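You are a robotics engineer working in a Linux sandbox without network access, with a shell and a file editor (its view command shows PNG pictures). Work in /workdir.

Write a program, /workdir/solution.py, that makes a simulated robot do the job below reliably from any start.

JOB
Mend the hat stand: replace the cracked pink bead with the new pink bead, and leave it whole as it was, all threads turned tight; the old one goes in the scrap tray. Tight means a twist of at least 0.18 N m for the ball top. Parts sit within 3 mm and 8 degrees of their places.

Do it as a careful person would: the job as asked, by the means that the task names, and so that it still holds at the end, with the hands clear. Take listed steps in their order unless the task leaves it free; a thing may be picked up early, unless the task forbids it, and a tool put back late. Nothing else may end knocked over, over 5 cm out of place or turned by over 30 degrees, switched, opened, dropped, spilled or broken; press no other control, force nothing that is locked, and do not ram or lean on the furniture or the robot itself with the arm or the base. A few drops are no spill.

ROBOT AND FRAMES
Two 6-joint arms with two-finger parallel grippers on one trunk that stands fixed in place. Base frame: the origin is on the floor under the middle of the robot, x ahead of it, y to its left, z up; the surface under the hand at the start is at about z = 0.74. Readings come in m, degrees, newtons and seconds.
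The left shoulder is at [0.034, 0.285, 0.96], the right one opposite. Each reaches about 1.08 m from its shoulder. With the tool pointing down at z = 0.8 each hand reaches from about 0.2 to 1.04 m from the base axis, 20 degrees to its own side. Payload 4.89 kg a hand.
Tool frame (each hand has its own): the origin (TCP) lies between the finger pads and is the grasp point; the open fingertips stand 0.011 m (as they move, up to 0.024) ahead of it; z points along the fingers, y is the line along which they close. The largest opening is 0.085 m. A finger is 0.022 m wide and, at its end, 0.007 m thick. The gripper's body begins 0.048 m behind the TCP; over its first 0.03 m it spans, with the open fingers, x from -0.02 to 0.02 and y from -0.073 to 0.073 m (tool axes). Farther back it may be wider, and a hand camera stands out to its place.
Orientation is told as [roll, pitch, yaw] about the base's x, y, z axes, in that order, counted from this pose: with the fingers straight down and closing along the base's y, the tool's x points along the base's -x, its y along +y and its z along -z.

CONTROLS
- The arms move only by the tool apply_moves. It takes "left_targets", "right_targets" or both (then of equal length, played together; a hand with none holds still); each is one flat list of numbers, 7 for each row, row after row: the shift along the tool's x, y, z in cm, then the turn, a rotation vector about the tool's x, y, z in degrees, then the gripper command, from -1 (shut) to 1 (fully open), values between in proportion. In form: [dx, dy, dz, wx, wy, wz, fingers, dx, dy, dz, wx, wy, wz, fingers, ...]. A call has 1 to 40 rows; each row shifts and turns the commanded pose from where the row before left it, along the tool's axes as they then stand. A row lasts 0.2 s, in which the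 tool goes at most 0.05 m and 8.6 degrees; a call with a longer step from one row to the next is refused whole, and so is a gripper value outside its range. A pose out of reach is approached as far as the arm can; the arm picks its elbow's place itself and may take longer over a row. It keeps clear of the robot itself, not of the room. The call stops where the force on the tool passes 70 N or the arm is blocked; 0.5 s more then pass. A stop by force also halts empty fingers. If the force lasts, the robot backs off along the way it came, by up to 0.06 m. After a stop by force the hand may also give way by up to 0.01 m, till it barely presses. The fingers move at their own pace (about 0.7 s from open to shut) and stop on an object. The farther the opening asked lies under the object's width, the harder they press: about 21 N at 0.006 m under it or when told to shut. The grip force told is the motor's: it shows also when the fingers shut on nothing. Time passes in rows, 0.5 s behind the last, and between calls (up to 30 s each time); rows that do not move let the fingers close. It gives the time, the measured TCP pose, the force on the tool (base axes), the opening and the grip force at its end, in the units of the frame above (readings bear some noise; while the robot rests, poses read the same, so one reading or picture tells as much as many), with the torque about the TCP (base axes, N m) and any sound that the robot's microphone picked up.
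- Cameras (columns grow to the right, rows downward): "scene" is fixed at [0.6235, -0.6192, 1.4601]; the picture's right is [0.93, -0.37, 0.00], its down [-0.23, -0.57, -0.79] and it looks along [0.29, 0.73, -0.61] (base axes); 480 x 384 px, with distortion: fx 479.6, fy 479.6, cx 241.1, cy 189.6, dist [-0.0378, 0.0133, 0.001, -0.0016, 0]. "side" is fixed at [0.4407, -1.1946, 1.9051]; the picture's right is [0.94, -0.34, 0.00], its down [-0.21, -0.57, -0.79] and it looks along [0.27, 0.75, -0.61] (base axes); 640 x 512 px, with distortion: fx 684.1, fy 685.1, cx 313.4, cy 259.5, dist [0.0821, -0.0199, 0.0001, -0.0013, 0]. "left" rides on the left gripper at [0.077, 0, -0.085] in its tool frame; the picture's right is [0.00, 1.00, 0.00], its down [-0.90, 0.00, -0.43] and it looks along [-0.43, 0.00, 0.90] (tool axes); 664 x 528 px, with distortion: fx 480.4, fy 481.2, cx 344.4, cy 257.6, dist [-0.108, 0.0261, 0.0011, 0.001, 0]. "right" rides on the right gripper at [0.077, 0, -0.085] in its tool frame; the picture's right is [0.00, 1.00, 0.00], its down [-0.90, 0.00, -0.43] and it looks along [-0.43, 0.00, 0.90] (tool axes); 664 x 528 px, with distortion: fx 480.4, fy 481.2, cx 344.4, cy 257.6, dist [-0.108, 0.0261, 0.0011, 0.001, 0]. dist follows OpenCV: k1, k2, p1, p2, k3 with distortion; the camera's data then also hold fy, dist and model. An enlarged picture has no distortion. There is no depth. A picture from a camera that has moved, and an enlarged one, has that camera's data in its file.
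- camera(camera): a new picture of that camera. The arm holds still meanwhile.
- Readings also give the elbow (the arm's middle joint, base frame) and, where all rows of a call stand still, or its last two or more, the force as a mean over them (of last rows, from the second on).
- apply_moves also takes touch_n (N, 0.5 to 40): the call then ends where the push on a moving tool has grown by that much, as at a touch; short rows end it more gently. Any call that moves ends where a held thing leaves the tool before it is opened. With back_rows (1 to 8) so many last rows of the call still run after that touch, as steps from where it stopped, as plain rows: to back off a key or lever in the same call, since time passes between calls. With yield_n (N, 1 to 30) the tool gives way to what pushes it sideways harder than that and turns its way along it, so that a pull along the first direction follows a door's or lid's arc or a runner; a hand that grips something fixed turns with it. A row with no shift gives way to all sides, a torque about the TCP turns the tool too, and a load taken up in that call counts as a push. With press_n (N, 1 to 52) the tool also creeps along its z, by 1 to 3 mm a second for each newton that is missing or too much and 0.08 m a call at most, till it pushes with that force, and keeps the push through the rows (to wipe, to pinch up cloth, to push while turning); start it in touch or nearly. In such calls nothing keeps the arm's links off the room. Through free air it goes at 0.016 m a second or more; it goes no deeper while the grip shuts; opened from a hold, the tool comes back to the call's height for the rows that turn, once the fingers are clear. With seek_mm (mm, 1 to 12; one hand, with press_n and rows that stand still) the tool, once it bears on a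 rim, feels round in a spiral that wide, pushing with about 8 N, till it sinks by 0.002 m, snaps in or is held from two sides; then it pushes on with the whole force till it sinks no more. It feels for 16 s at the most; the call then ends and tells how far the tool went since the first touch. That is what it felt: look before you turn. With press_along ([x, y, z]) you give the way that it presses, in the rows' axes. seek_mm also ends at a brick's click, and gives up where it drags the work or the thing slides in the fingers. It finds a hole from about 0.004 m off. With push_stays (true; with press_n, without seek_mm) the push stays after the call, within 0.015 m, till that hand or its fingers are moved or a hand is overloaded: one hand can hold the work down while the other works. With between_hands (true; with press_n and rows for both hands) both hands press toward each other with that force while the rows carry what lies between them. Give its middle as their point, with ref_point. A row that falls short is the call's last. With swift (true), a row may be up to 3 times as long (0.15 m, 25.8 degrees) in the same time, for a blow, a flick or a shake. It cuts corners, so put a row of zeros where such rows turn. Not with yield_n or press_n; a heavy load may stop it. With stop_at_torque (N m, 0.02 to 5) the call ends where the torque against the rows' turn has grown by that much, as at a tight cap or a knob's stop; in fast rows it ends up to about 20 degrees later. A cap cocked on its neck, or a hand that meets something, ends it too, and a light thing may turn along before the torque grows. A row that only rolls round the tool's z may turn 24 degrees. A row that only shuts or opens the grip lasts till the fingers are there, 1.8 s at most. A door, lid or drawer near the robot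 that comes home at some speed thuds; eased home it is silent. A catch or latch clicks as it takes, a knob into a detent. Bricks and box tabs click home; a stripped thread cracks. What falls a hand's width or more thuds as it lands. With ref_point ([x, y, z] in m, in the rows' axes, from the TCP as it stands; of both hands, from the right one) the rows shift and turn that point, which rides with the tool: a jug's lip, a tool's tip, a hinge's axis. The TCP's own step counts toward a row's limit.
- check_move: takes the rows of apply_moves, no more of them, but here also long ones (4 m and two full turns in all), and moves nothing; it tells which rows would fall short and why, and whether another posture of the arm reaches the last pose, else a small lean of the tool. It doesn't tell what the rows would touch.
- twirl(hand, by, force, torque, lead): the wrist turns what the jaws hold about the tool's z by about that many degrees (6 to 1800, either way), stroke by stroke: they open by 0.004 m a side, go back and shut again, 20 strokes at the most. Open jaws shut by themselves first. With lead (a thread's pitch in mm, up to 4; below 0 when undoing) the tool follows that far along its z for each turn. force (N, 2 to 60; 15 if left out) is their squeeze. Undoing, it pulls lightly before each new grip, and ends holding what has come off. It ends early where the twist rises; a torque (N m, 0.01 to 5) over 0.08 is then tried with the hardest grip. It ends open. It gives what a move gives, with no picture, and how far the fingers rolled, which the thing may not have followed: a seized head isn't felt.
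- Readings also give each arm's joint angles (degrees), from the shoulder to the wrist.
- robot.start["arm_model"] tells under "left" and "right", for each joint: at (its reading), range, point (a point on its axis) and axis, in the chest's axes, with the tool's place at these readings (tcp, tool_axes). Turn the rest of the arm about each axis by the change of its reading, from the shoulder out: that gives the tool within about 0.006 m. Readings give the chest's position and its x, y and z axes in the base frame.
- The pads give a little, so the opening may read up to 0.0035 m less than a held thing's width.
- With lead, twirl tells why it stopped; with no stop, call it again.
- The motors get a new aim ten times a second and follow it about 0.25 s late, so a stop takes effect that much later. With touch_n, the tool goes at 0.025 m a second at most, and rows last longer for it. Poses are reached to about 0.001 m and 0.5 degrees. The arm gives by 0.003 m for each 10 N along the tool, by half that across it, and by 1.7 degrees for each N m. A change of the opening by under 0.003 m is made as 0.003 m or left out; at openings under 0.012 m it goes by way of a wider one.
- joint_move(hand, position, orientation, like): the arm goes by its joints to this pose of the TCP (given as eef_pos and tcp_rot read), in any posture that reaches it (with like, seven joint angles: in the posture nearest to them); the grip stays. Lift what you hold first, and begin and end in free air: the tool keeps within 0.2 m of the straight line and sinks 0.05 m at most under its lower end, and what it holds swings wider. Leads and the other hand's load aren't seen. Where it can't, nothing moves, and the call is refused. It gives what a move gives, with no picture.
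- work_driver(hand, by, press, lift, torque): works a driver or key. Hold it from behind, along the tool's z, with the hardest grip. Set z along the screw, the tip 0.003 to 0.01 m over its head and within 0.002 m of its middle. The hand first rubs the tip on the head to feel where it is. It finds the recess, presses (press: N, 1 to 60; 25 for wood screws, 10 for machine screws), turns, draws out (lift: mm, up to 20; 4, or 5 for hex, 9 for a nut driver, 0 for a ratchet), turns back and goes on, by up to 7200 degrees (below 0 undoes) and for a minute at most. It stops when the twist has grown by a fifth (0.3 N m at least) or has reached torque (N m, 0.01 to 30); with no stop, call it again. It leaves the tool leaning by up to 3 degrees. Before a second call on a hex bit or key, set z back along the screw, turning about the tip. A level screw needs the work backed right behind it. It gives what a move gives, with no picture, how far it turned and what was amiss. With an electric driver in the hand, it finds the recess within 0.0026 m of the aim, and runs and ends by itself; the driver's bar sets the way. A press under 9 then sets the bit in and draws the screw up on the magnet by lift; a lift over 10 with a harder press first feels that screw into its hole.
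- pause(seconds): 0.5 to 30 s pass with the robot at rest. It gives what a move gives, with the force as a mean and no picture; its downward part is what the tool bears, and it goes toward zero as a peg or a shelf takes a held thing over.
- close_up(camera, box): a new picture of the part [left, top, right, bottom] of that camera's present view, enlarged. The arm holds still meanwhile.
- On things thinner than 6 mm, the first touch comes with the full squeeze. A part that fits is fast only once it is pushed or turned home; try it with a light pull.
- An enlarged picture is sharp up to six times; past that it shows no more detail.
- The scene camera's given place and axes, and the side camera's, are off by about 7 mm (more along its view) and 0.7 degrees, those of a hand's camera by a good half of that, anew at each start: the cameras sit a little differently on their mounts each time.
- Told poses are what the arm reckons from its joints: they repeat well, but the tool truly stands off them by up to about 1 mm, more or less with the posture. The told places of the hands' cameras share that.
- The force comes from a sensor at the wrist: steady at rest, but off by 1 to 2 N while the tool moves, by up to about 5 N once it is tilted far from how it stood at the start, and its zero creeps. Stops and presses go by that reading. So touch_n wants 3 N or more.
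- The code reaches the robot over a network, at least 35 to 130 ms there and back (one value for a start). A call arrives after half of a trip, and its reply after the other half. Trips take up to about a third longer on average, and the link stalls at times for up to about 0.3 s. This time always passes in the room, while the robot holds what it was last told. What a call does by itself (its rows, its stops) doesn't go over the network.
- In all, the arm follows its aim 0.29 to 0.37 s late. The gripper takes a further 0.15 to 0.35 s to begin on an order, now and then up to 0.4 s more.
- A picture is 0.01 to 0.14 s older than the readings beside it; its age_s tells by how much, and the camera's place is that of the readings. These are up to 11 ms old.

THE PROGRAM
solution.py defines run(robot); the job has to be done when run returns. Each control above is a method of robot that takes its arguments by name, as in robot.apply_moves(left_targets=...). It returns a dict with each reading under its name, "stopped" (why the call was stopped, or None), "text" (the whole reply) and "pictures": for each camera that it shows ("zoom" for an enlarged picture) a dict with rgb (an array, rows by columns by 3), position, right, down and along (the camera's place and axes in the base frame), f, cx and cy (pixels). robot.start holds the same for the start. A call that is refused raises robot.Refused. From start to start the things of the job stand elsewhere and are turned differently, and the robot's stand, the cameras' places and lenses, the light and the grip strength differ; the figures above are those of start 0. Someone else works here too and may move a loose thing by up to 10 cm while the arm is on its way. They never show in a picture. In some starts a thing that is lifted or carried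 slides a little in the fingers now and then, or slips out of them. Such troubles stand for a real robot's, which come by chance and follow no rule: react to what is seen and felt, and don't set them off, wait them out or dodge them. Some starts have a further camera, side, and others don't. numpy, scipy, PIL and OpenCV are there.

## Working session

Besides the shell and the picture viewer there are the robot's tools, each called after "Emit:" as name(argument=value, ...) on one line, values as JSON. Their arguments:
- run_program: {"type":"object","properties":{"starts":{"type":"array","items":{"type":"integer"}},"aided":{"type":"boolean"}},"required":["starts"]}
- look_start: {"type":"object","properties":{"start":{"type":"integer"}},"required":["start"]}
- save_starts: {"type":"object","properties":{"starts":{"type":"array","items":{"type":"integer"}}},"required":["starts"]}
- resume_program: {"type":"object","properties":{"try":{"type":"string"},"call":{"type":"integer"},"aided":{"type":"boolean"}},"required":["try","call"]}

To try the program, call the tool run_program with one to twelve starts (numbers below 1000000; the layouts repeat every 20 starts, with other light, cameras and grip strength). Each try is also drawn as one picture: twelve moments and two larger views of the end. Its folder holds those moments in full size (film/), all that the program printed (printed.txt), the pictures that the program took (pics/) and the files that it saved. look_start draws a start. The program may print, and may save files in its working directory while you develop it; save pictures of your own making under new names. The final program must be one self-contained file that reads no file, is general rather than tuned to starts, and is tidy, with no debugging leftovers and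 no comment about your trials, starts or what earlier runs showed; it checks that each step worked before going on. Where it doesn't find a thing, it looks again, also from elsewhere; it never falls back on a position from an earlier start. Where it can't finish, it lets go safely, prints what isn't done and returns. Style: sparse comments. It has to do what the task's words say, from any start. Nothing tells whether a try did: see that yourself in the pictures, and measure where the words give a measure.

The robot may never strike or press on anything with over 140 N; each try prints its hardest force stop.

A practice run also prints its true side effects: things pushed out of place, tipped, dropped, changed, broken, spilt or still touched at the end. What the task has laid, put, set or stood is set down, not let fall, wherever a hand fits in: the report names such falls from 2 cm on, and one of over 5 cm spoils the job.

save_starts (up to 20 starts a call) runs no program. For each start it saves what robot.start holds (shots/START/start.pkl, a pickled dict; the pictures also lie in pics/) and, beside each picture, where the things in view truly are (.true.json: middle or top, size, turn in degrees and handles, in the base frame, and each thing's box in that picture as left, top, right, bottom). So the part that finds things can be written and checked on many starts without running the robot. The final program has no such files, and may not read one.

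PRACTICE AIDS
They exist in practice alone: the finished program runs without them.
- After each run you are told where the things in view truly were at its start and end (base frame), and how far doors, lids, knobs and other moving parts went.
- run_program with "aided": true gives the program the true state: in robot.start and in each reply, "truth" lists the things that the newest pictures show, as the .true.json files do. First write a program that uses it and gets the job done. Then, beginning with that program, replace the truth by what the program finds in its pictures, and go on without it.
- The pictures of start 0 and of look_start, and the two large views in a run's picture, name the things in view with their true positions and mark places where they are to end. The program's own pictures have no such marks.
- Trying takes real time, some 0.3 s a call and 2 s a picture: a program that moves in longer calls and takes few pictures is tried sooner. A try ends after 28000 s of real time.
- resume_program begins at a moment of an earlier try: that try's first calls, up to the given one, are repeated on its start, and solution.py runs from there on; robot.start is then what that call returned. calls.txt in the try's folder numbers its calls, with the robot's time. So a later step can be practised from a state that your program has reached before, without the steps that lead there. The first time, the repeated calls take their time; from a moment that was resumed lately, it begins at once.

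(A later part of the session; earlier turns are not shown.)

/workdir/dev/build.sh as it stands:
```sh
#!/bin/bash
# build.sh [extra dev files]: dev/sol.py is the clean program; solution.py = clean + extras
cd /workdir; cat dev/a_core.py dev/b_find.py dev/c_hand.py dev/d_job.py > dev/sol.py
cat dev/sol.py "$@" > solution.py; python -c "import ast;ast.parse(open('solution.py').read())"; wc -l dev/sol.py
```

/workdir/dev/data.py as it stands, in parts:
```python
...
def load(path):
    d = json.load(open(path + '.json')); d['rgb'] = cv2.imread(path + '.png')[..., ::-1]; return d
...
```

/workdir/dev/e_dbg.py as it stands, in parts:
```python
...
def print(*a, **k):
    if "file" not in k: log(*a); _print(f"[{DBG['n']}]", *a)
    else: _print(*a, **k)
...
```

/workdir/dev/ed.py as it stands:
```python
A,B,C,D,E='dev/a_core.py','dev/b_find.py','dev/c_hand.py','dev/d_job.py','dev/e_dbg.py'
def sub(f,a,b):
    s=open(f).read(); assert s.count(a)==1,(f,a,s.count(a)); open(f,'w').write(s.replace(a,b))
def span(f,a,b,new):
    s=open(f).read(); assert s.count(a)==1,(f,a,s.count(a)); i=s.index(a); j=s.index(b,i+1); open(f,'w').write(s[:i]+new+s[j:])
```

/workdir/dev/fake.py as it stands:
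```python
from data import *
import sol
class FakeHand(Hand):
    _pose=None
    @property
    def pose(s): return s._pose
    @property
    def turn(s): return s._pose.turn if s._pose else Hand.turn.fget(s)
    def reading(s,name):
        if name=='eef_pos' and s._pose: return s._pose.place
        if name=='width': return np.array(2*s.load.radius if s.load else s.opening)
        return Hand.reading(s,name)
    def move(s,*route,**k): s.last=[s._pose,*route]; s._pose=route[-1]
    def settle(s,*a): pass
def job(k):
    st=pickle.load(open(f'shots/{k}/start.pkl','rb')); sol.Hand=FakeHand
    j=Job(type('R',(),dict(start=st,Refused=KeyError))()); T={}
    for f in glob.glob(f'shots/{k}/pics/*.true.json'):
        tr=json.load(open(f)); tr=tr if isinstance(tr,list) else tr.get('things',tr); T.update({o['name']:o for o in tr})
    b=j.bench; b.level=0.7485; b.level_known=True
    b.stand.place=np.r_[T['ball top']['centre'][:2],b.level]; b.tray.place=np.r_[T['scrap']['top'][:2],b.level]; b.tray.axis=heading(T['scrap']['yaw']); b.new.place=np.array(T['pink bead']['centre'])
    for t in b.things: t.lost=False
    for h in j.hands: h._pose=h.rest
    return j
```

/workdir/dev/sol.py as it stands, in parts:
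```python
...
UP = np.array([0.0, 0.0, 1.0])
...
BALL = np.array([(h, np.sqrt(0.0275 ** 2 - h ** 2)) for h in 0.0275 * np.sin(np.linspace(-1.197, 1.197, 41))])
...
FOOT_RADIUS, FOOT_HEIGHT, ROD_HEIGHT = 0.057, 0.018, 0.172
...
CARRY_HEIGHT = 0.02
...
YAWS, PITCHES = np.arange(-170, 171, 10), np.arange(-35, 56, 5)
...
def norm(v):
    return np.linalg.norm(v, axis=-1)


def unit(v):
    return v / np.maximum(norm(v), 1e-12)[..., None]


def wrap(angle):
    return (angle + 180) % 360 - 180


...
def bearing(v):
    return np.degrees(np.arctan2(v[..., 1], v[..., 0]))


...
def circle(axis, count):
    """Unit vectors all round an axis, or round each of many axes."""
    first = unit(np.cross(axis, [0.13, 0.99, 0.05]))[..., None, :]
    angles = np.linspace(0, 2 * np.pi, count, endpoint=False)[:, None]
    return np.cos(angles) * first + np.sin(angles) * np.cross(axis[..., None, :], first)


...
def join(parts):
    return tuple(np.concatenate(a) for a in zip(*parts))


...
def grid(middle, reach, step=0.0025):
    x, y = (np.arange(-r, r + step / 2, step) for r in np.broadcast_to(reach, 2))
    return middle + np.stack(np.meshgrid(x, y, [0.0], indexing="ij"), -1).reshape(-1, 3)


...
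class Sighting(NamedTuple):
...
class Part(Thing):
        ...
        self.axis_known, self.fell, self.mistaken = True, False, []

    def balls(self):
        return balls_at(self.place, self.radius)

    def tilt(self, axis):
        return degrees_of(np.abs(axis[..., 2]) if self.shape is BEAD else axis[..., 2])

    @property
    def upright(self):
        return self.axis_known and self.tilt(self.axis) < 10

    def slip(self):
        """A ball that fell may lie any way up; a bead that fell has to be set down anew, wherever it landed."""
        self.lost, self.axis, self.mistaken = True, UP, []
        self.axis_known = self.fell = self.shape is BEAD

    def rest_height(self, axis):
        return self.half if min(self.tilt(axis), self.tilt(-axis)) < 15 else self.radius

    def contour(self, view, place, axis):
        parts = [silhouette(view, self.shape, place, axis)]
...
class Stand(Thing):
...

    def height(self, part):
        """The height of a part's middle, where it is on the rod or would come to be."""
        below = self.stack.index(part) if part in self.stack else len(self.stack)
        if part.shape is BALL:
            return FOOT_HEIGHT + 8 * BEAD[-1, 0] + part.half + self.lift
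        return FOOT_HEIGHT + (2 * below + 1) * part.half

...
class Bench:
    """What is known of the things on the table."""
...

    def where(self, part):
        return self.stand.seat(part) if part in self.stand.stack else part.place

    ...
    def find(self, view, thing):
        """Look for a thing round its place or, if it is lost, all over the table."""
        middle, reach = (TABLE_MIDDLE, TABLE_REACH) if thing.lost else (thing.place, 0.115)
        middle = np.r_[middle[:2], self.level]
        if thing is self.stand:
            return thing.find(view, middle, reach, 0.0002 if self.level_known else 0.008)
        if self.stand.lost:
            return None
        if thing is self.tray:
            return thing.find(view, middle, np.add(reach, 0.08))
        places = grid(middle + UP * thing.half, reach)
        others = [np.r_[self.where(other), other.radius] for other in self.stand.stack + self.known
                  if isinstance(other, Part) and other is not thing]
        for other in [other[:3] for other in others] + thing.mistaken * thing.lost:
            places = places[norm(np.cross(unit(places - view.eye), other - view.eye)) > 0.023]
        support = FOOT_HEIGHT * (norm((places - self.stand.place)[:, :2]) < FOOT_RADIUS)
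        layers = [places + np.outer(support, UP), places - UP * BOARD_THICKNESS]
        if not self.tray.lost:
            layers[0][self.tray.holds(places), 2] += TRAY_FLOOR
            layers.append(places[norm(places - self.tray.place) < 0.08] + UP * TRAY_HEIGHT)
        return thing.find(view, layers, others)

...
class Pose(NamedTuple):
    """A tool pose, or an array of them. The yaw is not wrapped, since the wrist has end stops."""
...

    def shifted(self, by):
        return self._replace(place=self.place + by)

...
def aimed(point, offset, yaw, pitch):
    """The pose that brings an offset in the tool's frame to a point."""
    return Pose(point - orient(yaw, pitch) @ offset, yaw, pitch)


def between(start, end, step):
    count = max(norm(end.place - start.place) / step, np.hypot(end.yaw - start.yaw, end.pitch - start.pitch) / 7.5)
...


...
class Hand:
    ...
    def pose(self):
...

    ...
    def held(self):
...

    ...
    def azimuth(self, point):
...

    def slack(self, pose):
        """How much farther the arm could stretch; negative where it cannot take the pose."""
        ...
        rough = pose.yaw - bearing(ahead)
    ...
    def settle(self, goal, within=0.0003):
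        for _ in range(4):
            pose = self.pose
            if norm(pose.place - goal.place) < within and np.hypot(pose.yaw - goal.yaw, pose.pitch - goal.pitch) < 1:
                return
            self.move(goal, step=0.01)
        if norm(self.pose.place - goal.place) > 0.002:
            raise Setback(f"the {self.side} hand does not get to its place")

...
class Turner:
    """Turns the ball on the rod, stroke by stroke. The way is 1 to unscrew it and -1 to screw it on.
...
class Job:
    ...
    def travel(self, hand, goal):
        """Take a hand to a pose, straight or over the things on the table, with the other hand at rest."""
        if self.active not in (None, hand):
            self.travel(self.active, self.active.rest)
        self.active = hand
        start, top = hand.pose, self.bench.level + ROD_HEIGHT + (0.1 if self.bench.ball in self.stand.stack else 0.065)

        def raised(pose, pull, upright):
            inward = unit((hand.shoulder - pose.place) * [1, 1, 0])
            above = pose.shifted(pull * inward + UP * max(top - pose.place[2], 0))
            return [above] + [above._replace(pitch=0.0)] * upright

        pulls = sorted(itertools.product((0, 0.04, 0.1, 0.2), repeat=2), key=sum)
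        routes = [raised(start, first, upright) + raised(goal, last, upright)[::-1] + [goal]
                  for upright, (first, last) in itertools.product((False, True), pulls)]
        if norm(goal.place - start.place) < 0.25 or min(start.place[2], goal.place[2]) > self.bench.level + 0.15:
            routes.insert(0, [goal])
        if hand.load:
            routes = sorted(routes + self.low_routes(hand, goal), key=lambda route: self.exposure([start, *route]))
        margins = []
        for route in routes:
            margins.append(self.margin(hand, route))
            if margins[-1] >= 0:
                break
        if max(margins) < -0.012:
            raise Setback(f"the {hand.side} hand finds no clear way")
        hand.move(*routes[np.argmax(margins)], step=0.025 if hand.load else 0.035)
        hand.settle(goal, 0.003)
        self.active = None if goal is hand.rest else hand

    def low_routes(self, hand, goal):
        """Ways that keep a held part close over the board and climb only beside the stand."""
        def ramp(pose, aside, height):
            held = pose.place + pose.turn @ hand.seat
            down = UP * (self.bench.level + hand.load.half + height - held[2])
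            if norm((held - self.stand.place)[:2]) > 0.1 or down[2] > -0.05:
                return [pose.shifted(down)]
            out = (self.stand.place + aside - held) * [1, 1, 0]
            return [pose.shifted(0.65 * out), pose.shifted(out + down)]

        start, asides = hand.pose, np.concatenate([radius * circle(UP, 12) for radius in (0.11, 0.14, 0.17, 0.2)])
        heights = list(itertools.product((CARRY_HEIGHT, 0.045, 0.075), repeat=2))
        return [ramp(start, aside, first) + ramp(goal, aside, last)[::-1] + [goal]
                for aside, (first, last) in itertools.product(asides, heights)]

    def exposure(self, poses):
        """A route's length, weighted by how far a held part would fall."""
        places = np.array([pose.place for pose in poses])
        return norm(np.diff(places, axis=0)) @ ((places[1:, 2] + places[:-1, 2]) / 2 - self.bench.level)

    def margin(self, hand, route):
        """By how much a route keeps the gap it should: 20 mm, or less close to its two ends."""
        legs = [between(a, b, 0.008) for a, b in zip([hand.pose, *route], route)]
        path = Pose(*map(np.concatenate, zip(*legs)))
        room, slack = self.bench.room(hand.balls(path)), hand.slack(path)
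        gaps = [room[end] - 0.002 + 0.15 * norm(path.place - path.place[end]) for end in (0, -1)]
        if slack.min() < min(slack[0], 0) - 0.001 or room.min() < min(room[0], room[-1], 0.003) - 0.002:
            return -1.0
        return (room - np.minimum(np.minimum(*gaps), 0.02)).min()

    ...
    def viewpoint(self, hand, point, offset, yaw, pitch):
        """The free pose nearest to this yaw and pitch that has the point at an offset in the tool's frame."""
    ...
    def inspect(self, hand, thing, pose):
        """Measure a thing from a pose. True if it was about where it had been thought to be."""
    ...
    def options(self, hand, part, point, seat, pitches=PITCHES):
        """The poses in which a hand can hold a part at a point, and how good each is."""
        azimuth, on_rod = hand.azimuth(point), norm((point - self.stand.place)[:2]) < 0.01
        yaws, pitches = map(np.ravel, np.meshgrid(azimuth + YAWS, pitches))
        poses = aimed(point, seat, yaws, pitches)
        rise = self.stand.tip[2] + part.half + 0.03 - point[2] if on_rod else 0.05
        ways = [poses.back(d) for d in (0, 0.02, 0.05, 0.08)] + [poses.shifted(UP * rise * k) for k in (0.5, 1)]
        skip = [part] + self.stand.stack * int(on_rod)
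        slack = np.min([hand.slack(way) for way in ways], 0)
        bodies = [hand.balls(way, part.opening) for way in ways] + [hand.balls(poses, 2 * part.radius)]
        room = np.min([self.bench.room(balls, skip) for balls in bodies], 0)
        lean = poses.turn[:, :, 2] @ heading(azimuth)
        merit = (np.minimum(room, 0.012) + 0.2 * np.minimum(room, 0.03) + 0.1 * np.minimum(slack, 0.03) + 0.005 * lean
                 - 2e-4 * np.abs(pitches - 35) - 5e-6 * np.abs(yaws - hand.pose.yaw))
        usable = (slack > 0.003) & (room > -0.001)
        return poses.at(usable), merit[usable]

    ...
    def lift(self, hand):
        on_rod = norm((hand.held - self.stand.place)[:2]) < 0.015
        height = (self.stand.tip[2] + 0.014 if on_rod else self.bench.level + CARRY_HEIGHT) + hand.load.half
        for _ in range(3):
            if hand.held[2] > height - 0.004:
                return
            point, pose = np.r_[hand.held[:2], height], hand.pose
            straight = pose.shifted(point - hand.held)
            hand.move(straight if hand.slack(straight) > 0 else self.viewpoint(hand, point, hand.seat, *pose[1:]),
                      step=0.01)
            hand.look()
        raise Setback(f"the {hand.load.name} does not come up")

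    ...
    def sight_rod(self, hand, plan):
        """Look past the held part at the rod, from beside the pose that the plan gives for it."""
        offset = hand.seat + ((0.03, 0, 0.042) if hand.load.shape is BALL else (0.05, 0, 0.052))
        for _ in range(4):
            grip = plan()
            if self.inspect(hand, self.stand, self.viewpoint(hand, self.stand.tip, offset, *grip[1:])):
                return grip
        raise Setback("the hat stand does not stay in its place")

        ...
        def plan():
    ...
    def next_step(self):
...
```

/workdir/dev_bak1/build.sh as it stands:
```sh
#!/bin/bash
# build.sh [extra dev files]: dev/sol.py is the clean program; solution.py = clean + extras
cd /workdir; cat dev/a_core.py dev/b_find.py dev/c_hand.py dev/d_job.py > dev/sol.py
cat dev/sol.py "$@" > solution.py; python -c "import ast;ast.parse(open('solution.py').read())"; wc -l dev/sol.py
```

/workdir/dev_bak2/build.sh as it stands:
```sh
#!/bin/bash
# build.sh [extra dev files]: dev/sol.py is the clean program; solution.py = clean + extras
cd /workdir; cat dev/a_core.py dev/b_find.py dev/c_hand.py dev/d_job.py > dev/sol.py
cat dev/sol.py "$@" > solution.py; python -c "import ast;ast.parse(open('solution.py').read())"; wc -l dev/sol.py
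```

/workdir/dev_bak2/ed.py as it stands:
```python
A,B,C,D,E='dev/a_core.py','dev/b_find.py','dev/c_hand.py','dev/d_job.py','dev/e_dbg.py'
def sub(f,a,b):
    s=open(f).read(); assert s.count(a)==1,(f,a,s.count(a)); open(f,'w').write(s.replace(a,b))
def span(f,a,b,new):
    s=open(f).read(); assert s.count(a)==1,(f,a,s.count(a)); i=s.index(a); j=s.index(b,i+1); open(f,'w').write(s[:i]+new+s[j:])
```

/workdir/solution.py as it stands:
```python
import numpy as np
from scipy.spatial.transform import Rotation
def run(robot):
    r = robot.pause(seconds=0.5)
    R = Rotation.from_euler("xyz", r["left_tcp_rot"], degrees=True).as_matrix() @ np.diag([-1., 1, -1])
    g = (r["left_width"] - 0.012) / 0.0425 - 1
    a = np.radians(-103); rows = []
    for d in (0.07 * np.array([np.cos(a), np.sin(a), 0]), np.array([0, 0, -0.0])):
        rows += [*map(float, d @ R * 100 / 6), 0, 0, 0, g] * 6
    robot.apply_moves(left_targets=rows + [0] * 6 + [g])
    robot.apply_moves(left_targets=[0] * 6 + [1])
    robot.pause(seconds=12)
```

```bash
cd /workdir && cat > dev/t15.py <<'EOF'
from fake import *
for s in range(20):
    j=job(s); st,tr=j.stand.place,j.tray.place; t=Turner(j.hands,j.bench,1); h=t.hand; u=unit(tr-st); top=j.stand.tip+UP*0.042
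    sl=[float(h.slack(Pose(top+u*r,t.azimuth+t.sweep,t.pitch)))*1000 for r in (0,0.03,0.06)]+[float(h.slack(Pose(st+UP*0.07+u*0.11,t.azimuth+t.sweep,t.pitch)))*1000]
    out=[]
    for h in j.hands:
        ys=h.azimuth(top)+YAWS; P=aimed(j.stand.tip+UP*0.034,j.bench.new.seat,ys,35+0*ys); ok=h.slack(P)>0.003
        off=np.abs(wrap(bearing(-P.turn[:,:,2])-bearing(u))); out.append(round(off[ok].min()) if ok.any() else None)
    print(s,t.hand.side,t.pitch,'ball slack',np.round(sl),'bead hover off tray (left,right)',out)
EOF
python dev/t15.py
```

```text
0 left 0 ball slack [12.  6. -1. 16.] bead hover off tray (left,right) [12, 4]
1 left 0 ball slack [27. 24. 20. 42.] bead hover off tray (left,right) [4, 10]
2 right 0 ball slack [ 4. 19. 34. 90.] bead hover off tray (left,right) [44, 4]
3 right -10 ball slack [ 14.  31.  47. 104.] bead hover off tray (left,right) [1, 2]
4 right -5 ball slack [  6.  24.  43. 105.] bead hover off tray (left,right) [53, 4]
5 left 0 ball slack [43. 37. 30. 48.] bead hover off tray (left,right) [2, 4]
6 left -5 ball slack [ 4.  0. -5. 15.] bead hover off tray (left,right) [17, 0]
7 left 0 ball slack [50. 39. 28. 38.] bead hover off tray (left,right) [11, 0]
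8 left 0 ball slack [  9.  -7. -23. -23.] bead hover off tray (left,right) [34, 5]
9 left 0 ball slack [29. 20. 11. 24.] bead hover off tray (left,right) [8, 3]
10 right 0 ball slack [ 65.  84. 101. 166.] bead hover off tray (left,right) [20, 1]
11 left 0 ball slack [ 14.  -4. -23. -26.] bead hover off tray (left,right) [39, 1]
12 right 0 ball slack [ 68.  83.  98. 157.] bead hover off tray (left,right) [10, 3]
13 left 0 ball slack [25. 24. 22. 49.] bead hover off tray (left,right) [2, 4]
14 left 0 ball slack [  5.  -3. -12.   2.] bead hover off tray (left,right) [16, 2]
15 right 0 ball slack [ 28.  44.  58. 116.] bead hover off tray (left,right) [26, 5]
16 left 0 ball slack [ 2. -1. -5. 18.] bead hover off tray (left,right) [6, None]
17 right 0 ball slack [ 1. 12. 22. 69.] bead hover off tray (left,right) [54, 4]
18 left 0 ball slack [110. 104.  96. 117.] bead hover off tray (left,right) [2, 2]
19 left 0 ball slack [53. 48. 42. 62.] bead hover off tray (left,right) [0, 0]
```

```bash
cd /workdir && cat > dev/t16.py <<'EOF'
from fake import *
# offline dry run of the whole job; prints the held part's paths relative to the stand
def dry(k,verbose):
    j=job(k); b=j.bench; P=grid(b.stand.place,(0.2,0.5),0.005)
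    T={}
    for f in glob.glob(f'shots/{k}/pics/*.true.json'):
        tr=json.load(open(f)); tr=tr if isinstance(tr,list) else tr.get('things',tr); T.update({o['name']:o for o in tr})
    m=np.minimum(P[:,0]-(b.stand.place[0]-0.145),0.42-np.abs(P[:,1]-b.stand.place[1])); b.spots=np.c_[P[:,:2],np.maximum(m,0)]
    paths=[]
    def move(s,*route,**kw):
        if s.load:
            legs=[between(a,c,0.004) for a,c in zip([s._pose,*route],route)]; p=Pose(*map(np.concatenate,zip(*legs)))
            paths.append((s.load.name,s.side,p.place+p.turn@s.seat,s.load,[s._pose,*route],s.seat))
        s._pose=route[-1]
        if s.load and 'touch_n' in kw and s.held[2]<b.level+s.load.half-0.004: s._pose=s._pose.shifted(UP*0.016); return True
    FakeHand.move=move; FakeHand.settle=lambda s,g,*a:setattr(s,'_pose',g)
    for n in ('look','picture','send','tare','bear','close_on','view'): setattr(FakeHand,n,lambda *a,**k:None)
    FakeHand.spot=lambda s,v,part,place,axis:Sighting(1,place,axis); Bench.notice=lambda *a:True
    Turner.centre=Turner.screw_home=lambda s:None; Turner.stroke=lambda *a,**k:None; Turner.comes_off=lambda s:False
    Turner.unscrew=lambda s:setattr(s.hand,'_pose',Pose(s.stand.seat(s.ball)+UP*0.011,s.azimuth+s.sweep,s.pitch))
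    Job.screw_home=lambda s,t:(setattr(s,'tight',True),setattr(s.stand,'lift',0))
    worst=0; tr=Job.travel
    def travel(s,h,g):
        nonlocal worst; t=time.time(); tr(s,h,g); worst=max(worst,time.time()-t)
    Job.travel=travel
    try:
        for _ in range(12):
            st=j.next_step()
            if st is None: break
            st()
    except Setback as e: print(k,'SETBACK',e)
    Job.travel=tr
    u=unit(b.tray.place-b.stand.place); tot=np.zeros(4)
    for name,side,H,part,route,seat in paths:
        d=np.r_[0,norm(np.diff(H,axis=0))]; rel=(H-b.stand.place)*[1,1,0]; r=norm(rel); h=H[:,2]-b.level-part.half; prot=unit(rel)@u>np.cos(np.radians(22))
        tot+=[d[(r>0.012)&(r<0.052)&~prot&(h>0.1)].sum(),d[(r>=0.052)&~prot&(h>0.085)].sum(),d[r>0.012].sum(),(d*h)[r>0.012].sum()*10]
        if verbose and d.sum()>0.04 and r.max()>0.02:
            W=[p.place+p.turn@seat-b.stand.place for p in route]
            print('  ',name,side,' | '.join(f'r{norm(w[:2])*1000:.0f} b{bearing(w):.0f} h{(w[2]-part.half)*1000:.0f} y{p.yaw:.0f} p{p.pitch:.0f}' for w,p in zip(W,route)))
    print(k,'open glancing, open high, length, exposure',np.round(tot*1000),'plan s %.1f'%worst); return tot
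ks=[int(a) for a in sys.argv[1:]]
print(np.mean([dry(k,bool(ks)) for k in ks or range(20)],0)*1000)
EOF
dev/build.sh && python dev/t16.py && python dev/t16.py 0
```

```text
1550 dev/sol.py
0 open glancing, open high, length, exposure [ 215.  752. 2005. 2178.] plan s 0.1
1 open glancing, open high, length, exposure [ 216.  758. 2248. 2397.] plan s 0.2
2 open glancing, open high, length, exposure [ 214.  808. 2517. 2619.] plan s 0.6
3 SETBACK the right hand finds no clear way
3 open glancing, open high, length, exposure [ 255.  752. 2662. 2924.] plan s 1.0
4 SETBACK the right hand finds no clear way
4 open glancing, open high, length, exposure [ 218.  642. 1955. 2113.] plan s 0.1
5 open glancing, open high, length, exposure [ 215.  827. 2399. 2586.] plan s 0.4
6 SETBACK the left hand finds no clear way
6 open glancing, open high, length, exposure [ 214.  835. 2176. 2428.] plan s 0.4
7 open glancing, open high, length, exposure [ 215.  802. 2205. 2369.] plan s 0.4
8 open glancing, open high, length, exposure [ 222.  786. 2237. 2261.] plan s 0.1
9 open glancing, open high, length, exposure [ 215.  743. 2201. 2378.] plan s 0.2
10 open glancing, open high, length, exposure [ 223.  859. 2373. 2537.] plan s 0.2
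11 open glancing, open high, length, exposure [ 254.  921. 2152. 2426.] plan s 0.6
12 open glancing, open high, length, exposure [ 216.  840. 2471. 2573.] plan s 0.2
13 open glancing, open high, length, exposure [ 223.  762. 2109. 2259.] plan s 0.1
14 open glancing, open high, length, exposure [ 215.  760. 2161. 2181.] plan s 0.1
15 open glancing, open high, length, exposure [ 216.  747. 2296. 2369.] plan s 0.2
16 open glancing, open high, length, exposure [ 216.  965. 2164. 2563.] plan s 0.8
17 open glancing, open high, length, exposure [ 214.  785. 2471. 2578.] plan s 0.3
18 open glancing, open high, length, exposure [ 199.  641. 2252. 2290.] plan s 0.1
19 open glancing, open high, length, exposure [ 215.  741. 2178. 2363.] plan s 0.2
[ 219.56  786.38 2261.58 2419.52]
   ball top left r0 b0 h186 y135 p0 | r72 b83 h186 y135 p0 | r110 b83 h75 y135 p0 | r222 b98 h20 y131 p0 | r222 b98 h20 y131 p0
   teal bead left r0 b0 h186 y155 p35 | r71 b143 h186 y155 p35 | r110 b143 h75 y155 p35 | r141 b135 h20 y161 p35 | r141 b135 h20 y161 p35
   cracked pink bead left r0 b0 h186 y-185 p35 | r72 b-97 h186 y-185 p35 | r110 b-97 h75 y-185 p35 | r194 b-103 h45 y-187 p35 | r194 b-103 h41 y-187 p35
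   new pink bead left r114 b86 h20 y-177 p35 | r114 b86 h20 y-177 p35 | r110 b173 h75 y-185 p35 | r96 b173 h168 y-185 p35 | r71 b175 h168 y-185 p35
   new pink bead left r71 b175 h168 y-185 p35 | r71 b175 h212 y-185 p35 | r40 b156 h212 y-185 p35 | r0 b0 h188 y-185 p35
   teal bead left r141 b135 h20 y-179 p35 | r71 b175 h168 y-185 p35
   teal bead left r71 b175 h168 y-185 p35 | r71 b175 h212 y-185 p35 | r40 b156 h212 y-185 p35 | r0 b0 h188 y-185 p35
   ball top left r222 b98 h20 y-169 p0 | r222 b98 h20 y-169 p0 | r140 b113 h75 y135 p0 | r101 b115 h188 y135 p0 | r30 b135 h188 y135 p0
0 open glancing, open high, length, exposure [ 215.  752. 2005. 2178.] plan s 0.1
[ 215.09  751.68 2004.74 2177.88]
```

```bash
cd /workdir && sed -i "s/Job.screw_home=lambda s,t:(setattr(s,'tight',True),/Job.screw_home=lambda s,t:(s.withdraw(t.hand),setattr(s,'tight',True),/" dev/t16.py && python dev/t16.py 3 4 6 | grep -c SETBACK; python - <<'EOF'
import sys; sys.path.insert(0,'dev')
from ed import *
span(D,'''        start, top = hand.pose, self.bench.level + ROD_HEIGHT''','''        margins = []
        for route in routes:''','''        routes = self.routes(hand, hand.pose, goal)
        if hand.load and self.stand.distance(hand.held) < 0.015 and self.stand.distance(goal.place) > 0.1:
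            gate = self.viewpoint(hand, hand.held + 0.07 * self.bench.backstop, hand.seat, *hand.pose[1:])
            routes = [[gate, *route] for route in self.routes(hand, gate, goal)] + routes
''')
span(D,'''    def low_routes(self, hand, goal):''','''    def exposure(self, poses):''','''    def routes(self, hand, start, goal):
        """Ways from one pose to another, the best first."""
        top = self.bench.level + ROD_HEIGHT + (0.1 if self.bench.ball in self.stand.stack else 0.065)

        def raised(pose, pull, upright):
            inward = unit((hand.shoulder - pose.place) * [1, 1, 0])
            above = pose.shifted(pull * inward + UP * max(top - pose.place[2], 0))
            return [above] + [above._replace(pitch=0.0)] * upright

        pulls = sorted(itertools.product((0, 0.04, 0.1, 0.2), repeat=2), key=sum)
        routes = [raised(start, first, upright) + raised(goal, last, upright)[::-1] + [goal]
                  for upright, (first, last) in itertools.product((False, True), pulls)]
        if norm(goal.place - start.place) < 0.25 or min(start.place[2], goal.place[2]) > self.bench.level + 0.15:
            routes.insert(0, [goal])
        if not hand.load:
            return routes
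        routes.append([start.shifted(UP * max(goal.place[2] - start.place[2], 0)), goal])
        return sorted(routes + self.low_routes(hand, start, goal), key=lambda route: self.exposure([start, *route]))

    def low_routes(self, hand, start, goal):
        """Ways that keep a held part close over the board, round the stand's front, and climb only beside it."""
        def ramp(pose, aside, height):
            held = pose.place + pose.turn @ hand.seat
            down = UP * (self.bench.level + hand.load.half + height - held[2])
            if self.stand.distance(held) > 0.1 or down[2] > -0.05:
                return [pose.shifted(down)]
            out = (self.stand.place + aside - held) * [1, 1, 0]
            return [pose.shifted(unit(out) * max(0.085 - self.stand.distance(held), 0)), pose.shifted(out + down)]

        asides = np.concatenate([radius * circle(UP, 12) for radius in (0.11, 0.14, 0.17, 0.2)])
        routes = []
        for aside, first, last in itertools.product(asides, *[(CARRY_HEIGHT, 0.045, 0.075)] * 2):
            down, up = ramp(start, aside, first), ramp(goal, aside, last)[::-1]
            halfway = Pose(*((a + b) / 2 for a, b in zip(down[-1], up[0])))
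            fronts = [halfway._replace(place=np.r_[self.stand.place[:2] - [x, 0], halfway.place[2]]) for x in (0.12, 0.17)]
            routes += [down + via + up + [goal] for via in ([], fronts[:1], fronts[1:])]
        return routes

''')
sub(D,'''        azimuth, on_rod = hand.azimuth(point), norm((point - self.stand.place)[:2]) < 0.01
''','''        azimuth, on_rod = hand.azimuth(point), self.stand.distance(point) < 0.01
''')
sub(D,'''        usable = (slack > 0.003) & (room > -0.001)
''','''        if on_rod and part not in self.stand.stack:
            merit += 0.02 * np.cos(np.radians(yaws - bearing(self.bench.backstop)))
        usable = (slack > 0.003) & (room > -0.001)
''')
sub(D,'''on_rod = norm((hand.held - self.stand.place)[:2]) < 0.015''','''on_rod = self.stand.distance(hand.held) < 0.015''')
span(D,'''        offset = hand.seat + ((0.03, 0, 0.042) if''','''                return grip
''','''        for _ in range(4):
            grip = plan()
            x, y, _ = -self.bench.backstop @ grip.turn
            offset = np.r_[0.06 * unit(np.r_[max(x, 0.1), y]), 0.042] if hand.load.shape is BALL else (0.05, 0, 0.052)
            if self.inspect(hand, self.stand, self.viewpoint(hand, self.stand.tip, hand.seat + offset, *grip[1:])):
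''')
sub(B,'''    def height(self, part):
        """The height of a part's middle''','''    def distance(self, points):
        return norm((points - self.place)[..., :2])

    def height(self, part):
        """The height of a part's middle''')
sub(B,'''FOOT_HEIGHT * (norm((places - self.stand.place)[:, :2]) < FOOT_RADIUS)''','''FOOT_HEIGHT * (self.stand.distance(places) < FOOT_RADIUS)''')
sub(B,'''    def where(self, part):''','''    @property
    def backstop(self):
        """The side on which parts pass on and off the rod: one that falls there rolls against the tray."""
        return unit((self.tray.place - self.stand.place) * [1, 1, 0])

    def where(self, part):''')
EOF
dev/build.sh && python dev/t16.py && python dev/t16.py 0 11
```

```text
0
1574 dev/sol.py
0 open glancing, open high, length, exposure [  38.  586. 2660. 2288.] plan s 0.8
1 open glancing, open high, length, exposure [  38.  741. 2800. 2656.] plan s 2.2
2 open glancing, open high, length, exposure [   0.  366. 2544. 2426.] plan s 1.1
3 open glancing, open high, length, exposure [   0.  581. 2782. 2695.] plan s 1.1
4 open glancing, open high, length, exposure [  38.  426. 1810. 2013.] plan s 0.2
5 open glancing, open high, length, exposure [  41.  919. 2951. 2992.] plan s 2.0
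6 open glancing, open high, length, exposure [   0.  575. 2911. 2619.] plan s 1.6
7 open glancing, open high, length, exposure [  38.  690. 2942. 2810.] plan s 1.7
8 open glancing, open high, length, exposure [ 164.  743. 2720. 2979.] plan s 3.2
9 open glancing, open high, length, exposure [  38.  739. 2858. 2647.] plan s 2.1
10 open glancing, open high, length, exposure [   0.  623. 2713. 2875.] plan s 3.1
11 open glancing, open high, length, exposure [ 116.  955. 3316. 3188.] plan s 1.7
12 open glancing, open high, length, exposure [  80.  605. 2714. 3071.] plan s 3.4
13 open glancing, open high, length, exposure [ 108.  692. 2826. 2760.] plan s 3.2
14 open glancing, open high, length, exposure [ 116.  701. 2998. 2441.] plan s 1.9
15 open glancing, open high, length, exposure [   0.  360. 2632. 2402.] plan s 1.5
16 open glancing, open high, length, exposure [  38.  575. 2452. 2498.] plan s 2.2
17 open glancing, open high, length, exposure [   0.  446. 2480. 2538.] plan s 1.4
18 open glancing, open high, length, exposure [  38.  451. 2621. 2202.] plan s 1.0
19 open glancing, open high, length, exposure [  38.  744. 2764. 2611.] plan s 2.2
[  46.33  625.85 2724.58 2635.58]
   ball top left r0 b0 h186 y135 p0 | r70 b-103 h186 y135 p5 | r74 b-114 h186 y135 p5 | r170 b-157 h20 y135 p5 | r170 b180 h33 y133 p2 | r222 b98 h45 y131 p0 | r222 b98 h20 y131 p0
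   teal bead left r0 b0 h186 y155 p35 | r70 b-103 h186 y151 p35 | r71 b-115 h186 y151 p35 | r110 b-157 h20 y151 p35 | r141 b135 h20 y161 p35 | r141 b135 h20 y161 p35
   cracked pink bead left r0 b0 h186 y-185 p35 | r70 b-103 h186 y-185 p35 | r194 b-103 h41 y-187 p35
   new pink bead left r114 b86 h20 y-177 p35 | r114 b86 h20 y-177 p35 | r110 b143 h75 y-125 p35 | r64 b-135 h168 y-125 p35 | r71 b-125 h168 y-125 p35
   new pink bead left r71 b-125 h168 y-125 p35 | r71 b-125 h188 y-125 p35 | r0 b0 h188 y-125 p35
   teal bead left r141 b135 h20 y-179 p35 | r141 b135 h20 y-179 p35 | r110 b173 h20 y-125 p35 | r69 b-136 h168 y-125 p35 | r71 b-125 h168 y-125 p35
   teal bead left r71 b-125 h168 y-125 p35 | r71 b-125 h188 y-125 p35 | r0 b0 h188 y-125 p35
   ball top left r222 b98 h20 y-129 p0 | r222 b98 h20 y-129 p0 | r140 b173 h20 y135 p0 | r73 b-160 h188 y135 p0 | r60 b-141 h188 y135 p0
   ball top left r60 b-141 h188 y135 p0 | r0 b0 h188 y135 p0
0 open glancing, open high, length, exposure [  38.  586. 2660. 2288.] plan s 0.9
   ball top left r0 b0 h186 y134 p0 | r70 b-77 h186 y134 p10 | r76 b-88 h186 y134 p10 | r170 b-127 h20 y134 p10 | r170 b180 h48 y142 p5 | r142 b122 h75 y151 p0 | r142 b122 h20 y151 p0
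   teal bead left r0 b0 h186 y154 p35 | r70 b-77 h186 y150 p35 | r64 b-65 h186 y150 p35 | r170 b23 h45 y150 p35 | r262 b97 h75 y172 p35 | r262 b97 h20 y172 p35
   cracked pink bead left r0 b0 h186 y-186 p35 | r70 b-77 h186 y-186 p35 | r53 b-111 h212 y-186 p35 | r54 b-116 h211 y-186 p0 | r99 b-125 h211 y146 p0 | r99 b-122 h212 y146 p35 | r140 b-77 h41 y146 p35
   new pink bead left r166 b80 h20 y165 p35 | r166 b80 h75 y165 p35 | r173 b-179 h75 y24 p35 | r140 b-157 h75 y-116 p35 | r77 b-126 h168 y-116 p35 | r71 b-116 h168 y-116 p35
   new pink bead left r71 b-116 h168 y-116 p35 | r71 b-116 h188 y-116 p35 | r0 b0 h188 y-116 p35
   teal bead left r262 b97 h20 y-168 p35 | r262 b97 h45 y-168 p35 | r200 b143 h75 y-126 p35 | r67 b-138 h168 y-126 p35 | r71 b-126 h168 y-126 p35
   teal bead left r71 b-126 h168 y-126 p35 | r71 b-126 h188 y-126 p35 | r0 b0 h188 y-126 p35
   ball top left r142 b122 h20 y-129 p0 | r142 b122 h20 y-129 p0 | r140 b173 h20 y134 p0 | r75 b-165 h188 y134 p0 | r60 b-147 h188 y134 p0
   ball top left r60 b-147 h188 y134 p0 | r0 b0 h188 y134 p0
11 open glancing, open high, length, exposure [ 116.  955. 3316. 3188.] plan s 2.0
[  76.83  770.7  2987.6  2737.99]
```

```bash
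cd /workdir && python - <<'EOF'
import sys; sys.path.insert(0,'dev')
from ed import *
span(D,'''        routes = self.routes(hand, hand.pose, goal)
''','''        margins = []
        for route in routes:''','''        routes = (self.gated_routes(hand, goal) if hand.load else []) + self.routes(hand, hand.pose, goal)
''')
sub(D,'''    def low_routes(self, hand, start, goal):''','''    def gated_routes(self, hand, goal):
        """Ways on which a held part leaves the rod, or comes to it, on the tray's side."""
        start = hand.pose
        leaving, arriving = (self.stand.distance(pose.point(hand.seat)) < 0.015 for pose in (start, goal))
        if leaving == arriving:
            return []
        end = start if leaving else goal
        gate = self.viewpoint(hand, end.point(hand.seat) + 0.07 * self.bench.backstop, hand.seat, *end[1:])
        if leaving:
            return [[gate, *route] for route in self.routes(hand, gate, goal)]
        return [[gate, goal]] if norm(gate.place - start.place) < 0.08 else []

    def low_routes(self, hand, start, goal):''')
sub(D,'''            held = pose.place + pose.turn @ hand.seat
''','''            held = pose.point(hand.seat)
''')
span(D,'''        routes = []
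        for aside, first, last in''','''    def exposure(self, poses):''','''        fronts, routes = self.stand.place[:2] - [[0.12, 0], [0.17, 0]], []
        for aside, first, last in itertools.product(asides[asides[:, 0] < 0.07], *[(CARRY_HEIGHT, 0.045, 0.075)] * 2):
            down, up = ramp(start, aside, first), ramp(goal, aside, last)[::-1]
            halfway = Pose(*((a + b) / 2 for a, b in zip(down[-1], up[0])))
            vias = [[]] + [[halfway._replace(place=np.r_[front, halfway.place[2]])] for front in fronts]
            routes += [down + via + up + [goal] for via in vias]
        return routes

''')
sub(C,'''    def shifted(self, by):''','''    def point(self, offset):
        return self.place + self.turn @ offset

    def shifted(self, by):''')
EOF
dev/build.sh && awk 'length > 120' solution.py && python dev/t16.py && python dev/t16.py 8 13
```

```text
1586 dev/sol.py
0 open glancing, open high, length, exposure [   0.  594. 2738. 2434.] plan s 0.7
1 open glancing, open high, length, exposure [   0.  744. 2863. 2773.] plan s 1.6
2 open glancing, open high, length, exposure [   0.  366. 2571. 2478.] plan s 0.8
3 open glancing, open high, length, exposure [   0.  581. 2812. 2749.] plan s 0.9
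4 open glancing, open high, length, exposure [  38.  426. 1812. 2016.] plan s 0.2
5 open glancing, open high, length, exposure [   4.  926. 3013. 3109.] plan s 1.5
6 open glancing, open high, length, exposure [   0.  575. 2949. 2689.] plan s 1.4
7 open glancing, open high, length, exposure [   0.  710. 3030. 2974.] plan s 1.3
8 open glancing, open high, length, exposure [  87.  764. 2834. 3191.] plan s 2.1
9 open glancing, open high, length, exposure [   0.  754. 2935. 2790.] plan s 1.5
10 open glancing, open high, length, exposure [   0.  623. 2739. 2922.] plan s 2.1
11 open glancing, open high, length, exposure [   0. 1037. 3507. 3587.] plan s 1.9
12 open glancing, open high, length, exposure [  80.  605. 2743. 3125.] plan s 5.0
13 open glancing, open high, length, exposure [  71.  688. 2877. 2855.] plan s 2.7
14 open glancing, open high, length, exposure [   0.  647. 3088. 2608.] plan s 3.3
15 open glancing, open high, length, exposure [   0.  360. 2658. 2451.] plan s 2.8
16 open glancing, open high, length, exposure [   0.  575. 2513. 2611.] plan s 3.8
17 open glancing, open high, length, exposure [   0.  446. 2517. 2609.] plan s 2.6
18 open glancing, open high, length, exposure [   0.  460. 2682. 2316.] plan s 1.5
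19 open glancing, open high, length, exposure [   0.  748. 2821. 2717.] plan s 5.1
[  14.    631.52 2785.21 2750.22]
   ball top left r0 b0 h186 y134 p0 | r70 b-82 h186 y134 p10 | r56 b-117 h211 y134 p10 | r143 b102 h211 y133 p0 | r143 b102 h20 y133 p0
   teal bead left r0 b0 h186 y154 p35 | r70 b-82 h186 y150 p35 | r141 b-117 h20 y144 p35
   cracked pink bead left r0 b0 h186 y-186 p35 | r70 b-82 h186 y-186 p35 | r233 b-82 h41 y-199 p35
   new pink bead left r213 b65 h20 y167 p35 | r213 b65 h75 y167 p35 | r174 b-180 h75 y20 p35 | r140 b-157 h75 y-126 p35 | r80 b-135 h168 y-126 p35 | r71 b-126 h168 y-126 p35
   new pink bead left r71 b-126 h168 y-126 p35 | r70 b-82 h188 y-130 p35 | r0 b0 h188 y-126 p35
   teal bead right r141 b-117 h20 y186 p35 | r141 b-117 h45 y186 p35 | r200 b-157 h75 y-88 p35 | r72 b-99 h168 y-88 p35 | r71 b-88 h168 y-88 p35
   teal bead right r71 b-88 h168 y-88 p35 | r70 b-82 h188 y-88 p35 | r0 b0 h188 y-88 p35
   ball top left r143 b102 h20 y-27 p0 | r143 b102 h20 y-27 p0 | r140 b173 h20 y134 p0 | r74 b-164 h188 y134 p0 | r60 b-146 h188 y134 p0
   ball top left r60 b-146 h188 y134 p0 | r70 b-82 h188 y134 p10 | r0 b0 h188 y134 p0
8 open glancing, open high, length, exposure [  87.  764. 2834. 3191.] plan s 3.7
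   ball top left r0 b0 h186 y137 p0 | r70 b-112 h186 y137 p0 | r70 b-112 h211 y137 p0 | r140 b86 h211 y136 p0 | r140 b86 h20 y136 p0
   teal bead left r0 b0 h186 y157 p35 | r70 b-112 h186 y152 p35 | r66 b-124 h186 y152 p35 | r110 b173 h75 y152 p35 | r247 b97 h45 y174 p35 | r247 b97 h20 y174 p35
   cracked pink bead left r0 b0 h186 y-183 p35 | r70 b-112 h186 y-183 p35 | r183 b-112 h41 y-186 p35
   new pink bead left r168 b128 h20 y-175 p35 | r168 b128 h20 y-175 p35 | r110 b173 h20 y-123 p35 | r69 b-135 h168 y-123 p35 | r71 b-123 h168 y-123 p35
   new pink bead left r71 b-123 h168 y-123 p35 | r70 b-112 h188 y-123 p35 | r0 b0 h188 y-123 p35
   teal bead left r247 b97 h20 y-166 p35 | r247 b97 h20 y-166 p35 | r167 b179 h20 y-145 p35 | r110 b-157 h20 y-123 p35 | r76 b-134 h168 y-123 p35 | r71 b-123 h168 y-123 p35
   teal bead left r71 b-123 h168 y-123 p35 | r70 b-112 h188 y-123 p35 | r0 b0 h188 y-123 p35
   ball top left r140 b86 h20 y-124 p0 | r140 b86 h20 y-124 p0 | r170 b143 h20 y137 p0 | r62 b-163 h188 y137 p0 | r60 b-140 h188 y137 p0
   ball top left r60 b-140 h188 y137 p0 | r70 b-112 h188 y137 p0 | r0 b0 h188 y137 p0
13 open glancing, open high, length, exposure [  71.  688. 2877. 2855.] plan s 4.0
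[  78.92  726.42 2855.57 3023.05]
```

```bash
cd /workdir && python - <<'EOF'
import sys; sys.path.insert(0,'dev')
from ed import *
span(D,'''        """A route's length, weighted by how far a held part would fall."""''','''    def margin(self, hand, route):''','''        """A route's length, weighted by the square of how far a held part would fall."""
        places = np.array([pose.place for pose in poses])
        weights = (places[:, 2] - self.bench.level) ** 2
        return norm(np.diff(places, axis=0)) @ (weights[1:] + weights[:-1])

''')
EOF
dev/build.sh && python dev/t16.py && python dev/t16.py 5 11 12
```

```text
1587 dev/sol.py
0 open glancing, open high, length, exposure [   0.  485. 2841. 2553.] plan s 0.7
1 open glancing, open high, length, exposure [   0.  581. 3053. 2913.] plan s 3.3
2 open glancing, open high, length, exposure [   0.  305. 2720. 2611.] plan s 2.4
3 open glancing, open high, length, exposure [   0.  402. 2996. 2767.] plan s 2.4
4 open glancing, open high, length, exposure [  38.  284. 1994. 2097.] plan s 0.7
5 open glancing, open high, length, exposure [  32.  707. 3202. 3196.] plan s 3.1
6 open glancing, open high, length, exposure [   0.  428. 3065. 2768.] plan s 2.5
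7 open glancing, open high, length, exposure [   0.  517. 3286. 3046.] plan s 2.3
8 open glancing, open high, length, exposure [  87.  767. 2861. 3218.] plan s 3.6
9 open glancing, open high, length, exposure [   0.  668. 3112. 2891.] plan s 4.0
10 open glancing, open high, length, exposure [   0.  629. 2830. 3004.] plan s 5.0
11 open glancing, open high, length, exposure [   0.  928. 3603. 3684.] plan s 5.5
12 open glancing, open high, length, exposure [  80.  653. 2922. 3204.] plan s 4.7
13 open glancing, open high, length, exposure [  71.  662. 2902. 2912.] plan s 3.9
14 open glancing, open high, length, exposure [   0.  520. 3174. 2731.] plan s 2.5
15 open glancing, open high, length, exposure [   0.  332. 2707. 2565.] plan s 2.3
16 open glancing, open high, length, exposure [   0.  585. 2638. 2657.] plan s 3.3
17 open glancing, open high, length, exposure [   0.  384. 2793. 2636.] plan s 3.0
18 open glancing, open high, length, exposure [   0.  469. 2650. 2376.] plan s 1.8
19 open glancing, open high, length, exposure [   0.  576. 3045. 2816.] plan s 3.5
[  15.38  544.04 2919.7  2832.26]
   ball top left r0 b0 h186 y137 p0 | r70 b-100 h186 y137 p0 | r72 b-112 h186 y137 p0 | r140 b-157 h75 y137 p0 | r170 b180 h75 y147 p0 | r141 b117 h75 y156 p0 | r141 b117 h20 y156 p0
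   teal bead left r0 b0 h186 y157 p35 | r70 b-100 h186 y152 p35 | r61 b-111 h186 y152 p35 | r170 b143 h75 y152 p35 | r232 b97 h75 y164 p35 | r232 b97 h20 y164 p35
   cracked pink bead left r0 b0 h186 y-183 p35 | r70 b-100 h186 y-183 p35 | r85 b-99 h186 y-183 p35 | r110 b-97 h75 y-183 p35 | r177 b-100 h45 y-185 p35 | r177 b-100 h41 y-185 p35
   new pink bead left r136 b70 h20 y-153 p35 | r136 b70 h75 y-153 p35 | r200 b173 h75 y-113 p35 | r71 b-124 h168 y-113 p35 | r71 b-113 h168 y-113 p35
   new pink bead left r71 b-113 h168 y-113 p35 | r70 b-100 h188 y-113 p35 | r0 b0 h188 y-113 p35
   teal bead left r232 b97 h20 y164 p35 | r232 b97 h75 y164 p35 | r173 b-179 h75 y26 p35 | r110 b-157 h75 y-113 p35 | r73 b-124 h168 y-113 p35 | r71 b-113 h168 y-113 p35
   teal bead left r71 b-113 h168 y-113 p35 | r70 b-100 h188 y-113 p35 | r0 b0 h188 y-113 p35
   ball top left r141 b117 h20 y-114 p0 | r141 b117 h20 y-114 p0 | r170 b180 h48 y12 p0 | r110 b-157 h75 y137 p0 | r81 b-150 h188 y137 p0 | r60 b-139 h188 y137 p0
   ball top left r60 b-139 h188 y137 p0 | r70 b-100 h188 y137 p0 | r0 b0 h188 y137 p0
5 open glancing, open high, length, exposure [  32.  707. 3202. 3196.] plan s 3.5
   ball top left r0 b0 h186 y134 p0 | r70 b-77 h186 y134 p10 | r74 b-88 h186 y134 p10 | r140 b-127 h45 y134 p10 | r170 b180 h60 y142 p5 | r142 b122 h75 y151 p0 | r142 b122 h20 y151 p0
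   teal bead left r0 b0 h186 y154 p35 | r70 b-77 h186 y150 p35 | r62 b-88 h186 y150 p35 | r200 b173 h75 y150 p35 | r262 b97 h75 y172 p35 | r262 b97 h20 y172 p35
   cracked pink bead left r0 b0 h186 y-186 p35 | r70 b-77 h186 y-186 p35 | r53 b-111 h212 y-186 p35 | r54 b-116 h211 y-186 p0 | r99 b-125 h211 y146 p0 | r99 b-122 h212 y146 p35 | r140 b-77 h41 y146 p35
   new pink bead left r166 b80 h20 y165 p35 | r166 b80 h75 y165 p35 | r173 b-179 h75 y24 p35 | r140 b-157 h75 y-116 p35 | r77 b-126 h168 y-116 p35 | r71 b-116 h168 y-116 p35
   new pink bead left r71 b-116 h168 y-116 p35 | r70 b-77 h188 y-130 p35 | r0 b0 h188 y-116 p35
   teal bead left r262 b97 h20 y-168 p35 | r262 b97 h75 y-168 p35 | r167 b179 h75 y-147 p35 | r110 b-157 h75 y-126 p35 | r77 b-136 h168 y-126 p35 | r71 b-126 h168 y-126 p35
   teal bead left r71 b-126 h168 y-126 p35 | r70 b-77 h188 y-130 p35 | r0 b0 h188 y-126 p35
   ball top left r142 b122 h20 y-129 p0 | r142 b122 h20 y-129 p0 | r170 b180 h48 y2 p0 | r110 b-157 h75 y134 p0 | r84 b-154 h188 y134 p0 | r60 b-147 h188 y134 p0
   ball top left r60 b-147 h188 y134 p0 | r70 b-77 h188 y134 p10 | r0 b0 h188 y134 p0
11 open glancing, open high, length, exposure [   0.  928. 3603. 3684.] plan s 4.8
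   ball top right r0 b0 h186 y171 p0 | r70 b-92 h186 y171 p0 | r65 b-104 h186 y171 p0 | r170 b173 h75 y171 p0 | r143 b115 h20 y171 p0 | r143 b115 h20 y171 p0
   teal bead right r0 b0 h186 y191 p35 | r70 b-92 h186 y187 p35 | r76 b-103 h186 y187 p35 | r110 b-127 h75 y187 p35 | r326 b-95 h45 y166 p35 | r326 b-95 h20 y166 p35
   cracked pink bead right r0 b-90 h186 y-149 p35 | r70 b-92 h186 y-149 p35 | r85 b-95 h186 y-149 p35 | r110 b-97 h75 y-149 p35 | r184 b-92 h45 y-152 p35 | r184 b-92 h41 y-152 p35
   new pink bead right r250 b89 h20 y206 p35 | r193 b111 h212 y206 p35 | r193 b112 h211 y206 p0 | r76 b-99 h211 y-99 p0 | r71 b-99 h212 y-99 p35 | r71 b-99 h168 y-99 p35
   new pink bead right r71 b-99 h168 y-99 p35 | r70 b-92 h188 y-99 p35 | r0 b-90 h188 y-99 p35
   teal bead right r326 b-95 h20 y-174 p35 | r326 b-95 h45 y-174 p35 | r170 b-97 h75 y-99 p35 | r85 b-98 h168 y-99 p35 | r71 b-99 h168 y-99 p35
   teal bead right r71 b-99 h168 y-99 p35 | r70 b-92 h188 y-99 p35 | r0 b-90 h188 y-99 p35
   ball top right r143 b115 h20 y-99 p0 | r143 b115 h20 y-99 p0 | r170 b180 h33 y36 p0 | r110 b-127 h45 y171 p0 | r79 b-118 h188 y171 p0 | r60 b-104 h188 y171 p0
   ball top right r60 b-104 h188 y171 p0 | r70 b-92 h188 y171 p0 | r0 b0 h188 y171 p0
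12 open glancing, open high, length, exposure [  80.  653. 2922. 3204.] plan s 4.2
[  37.27  762.46 3242.51 3361.35]
```

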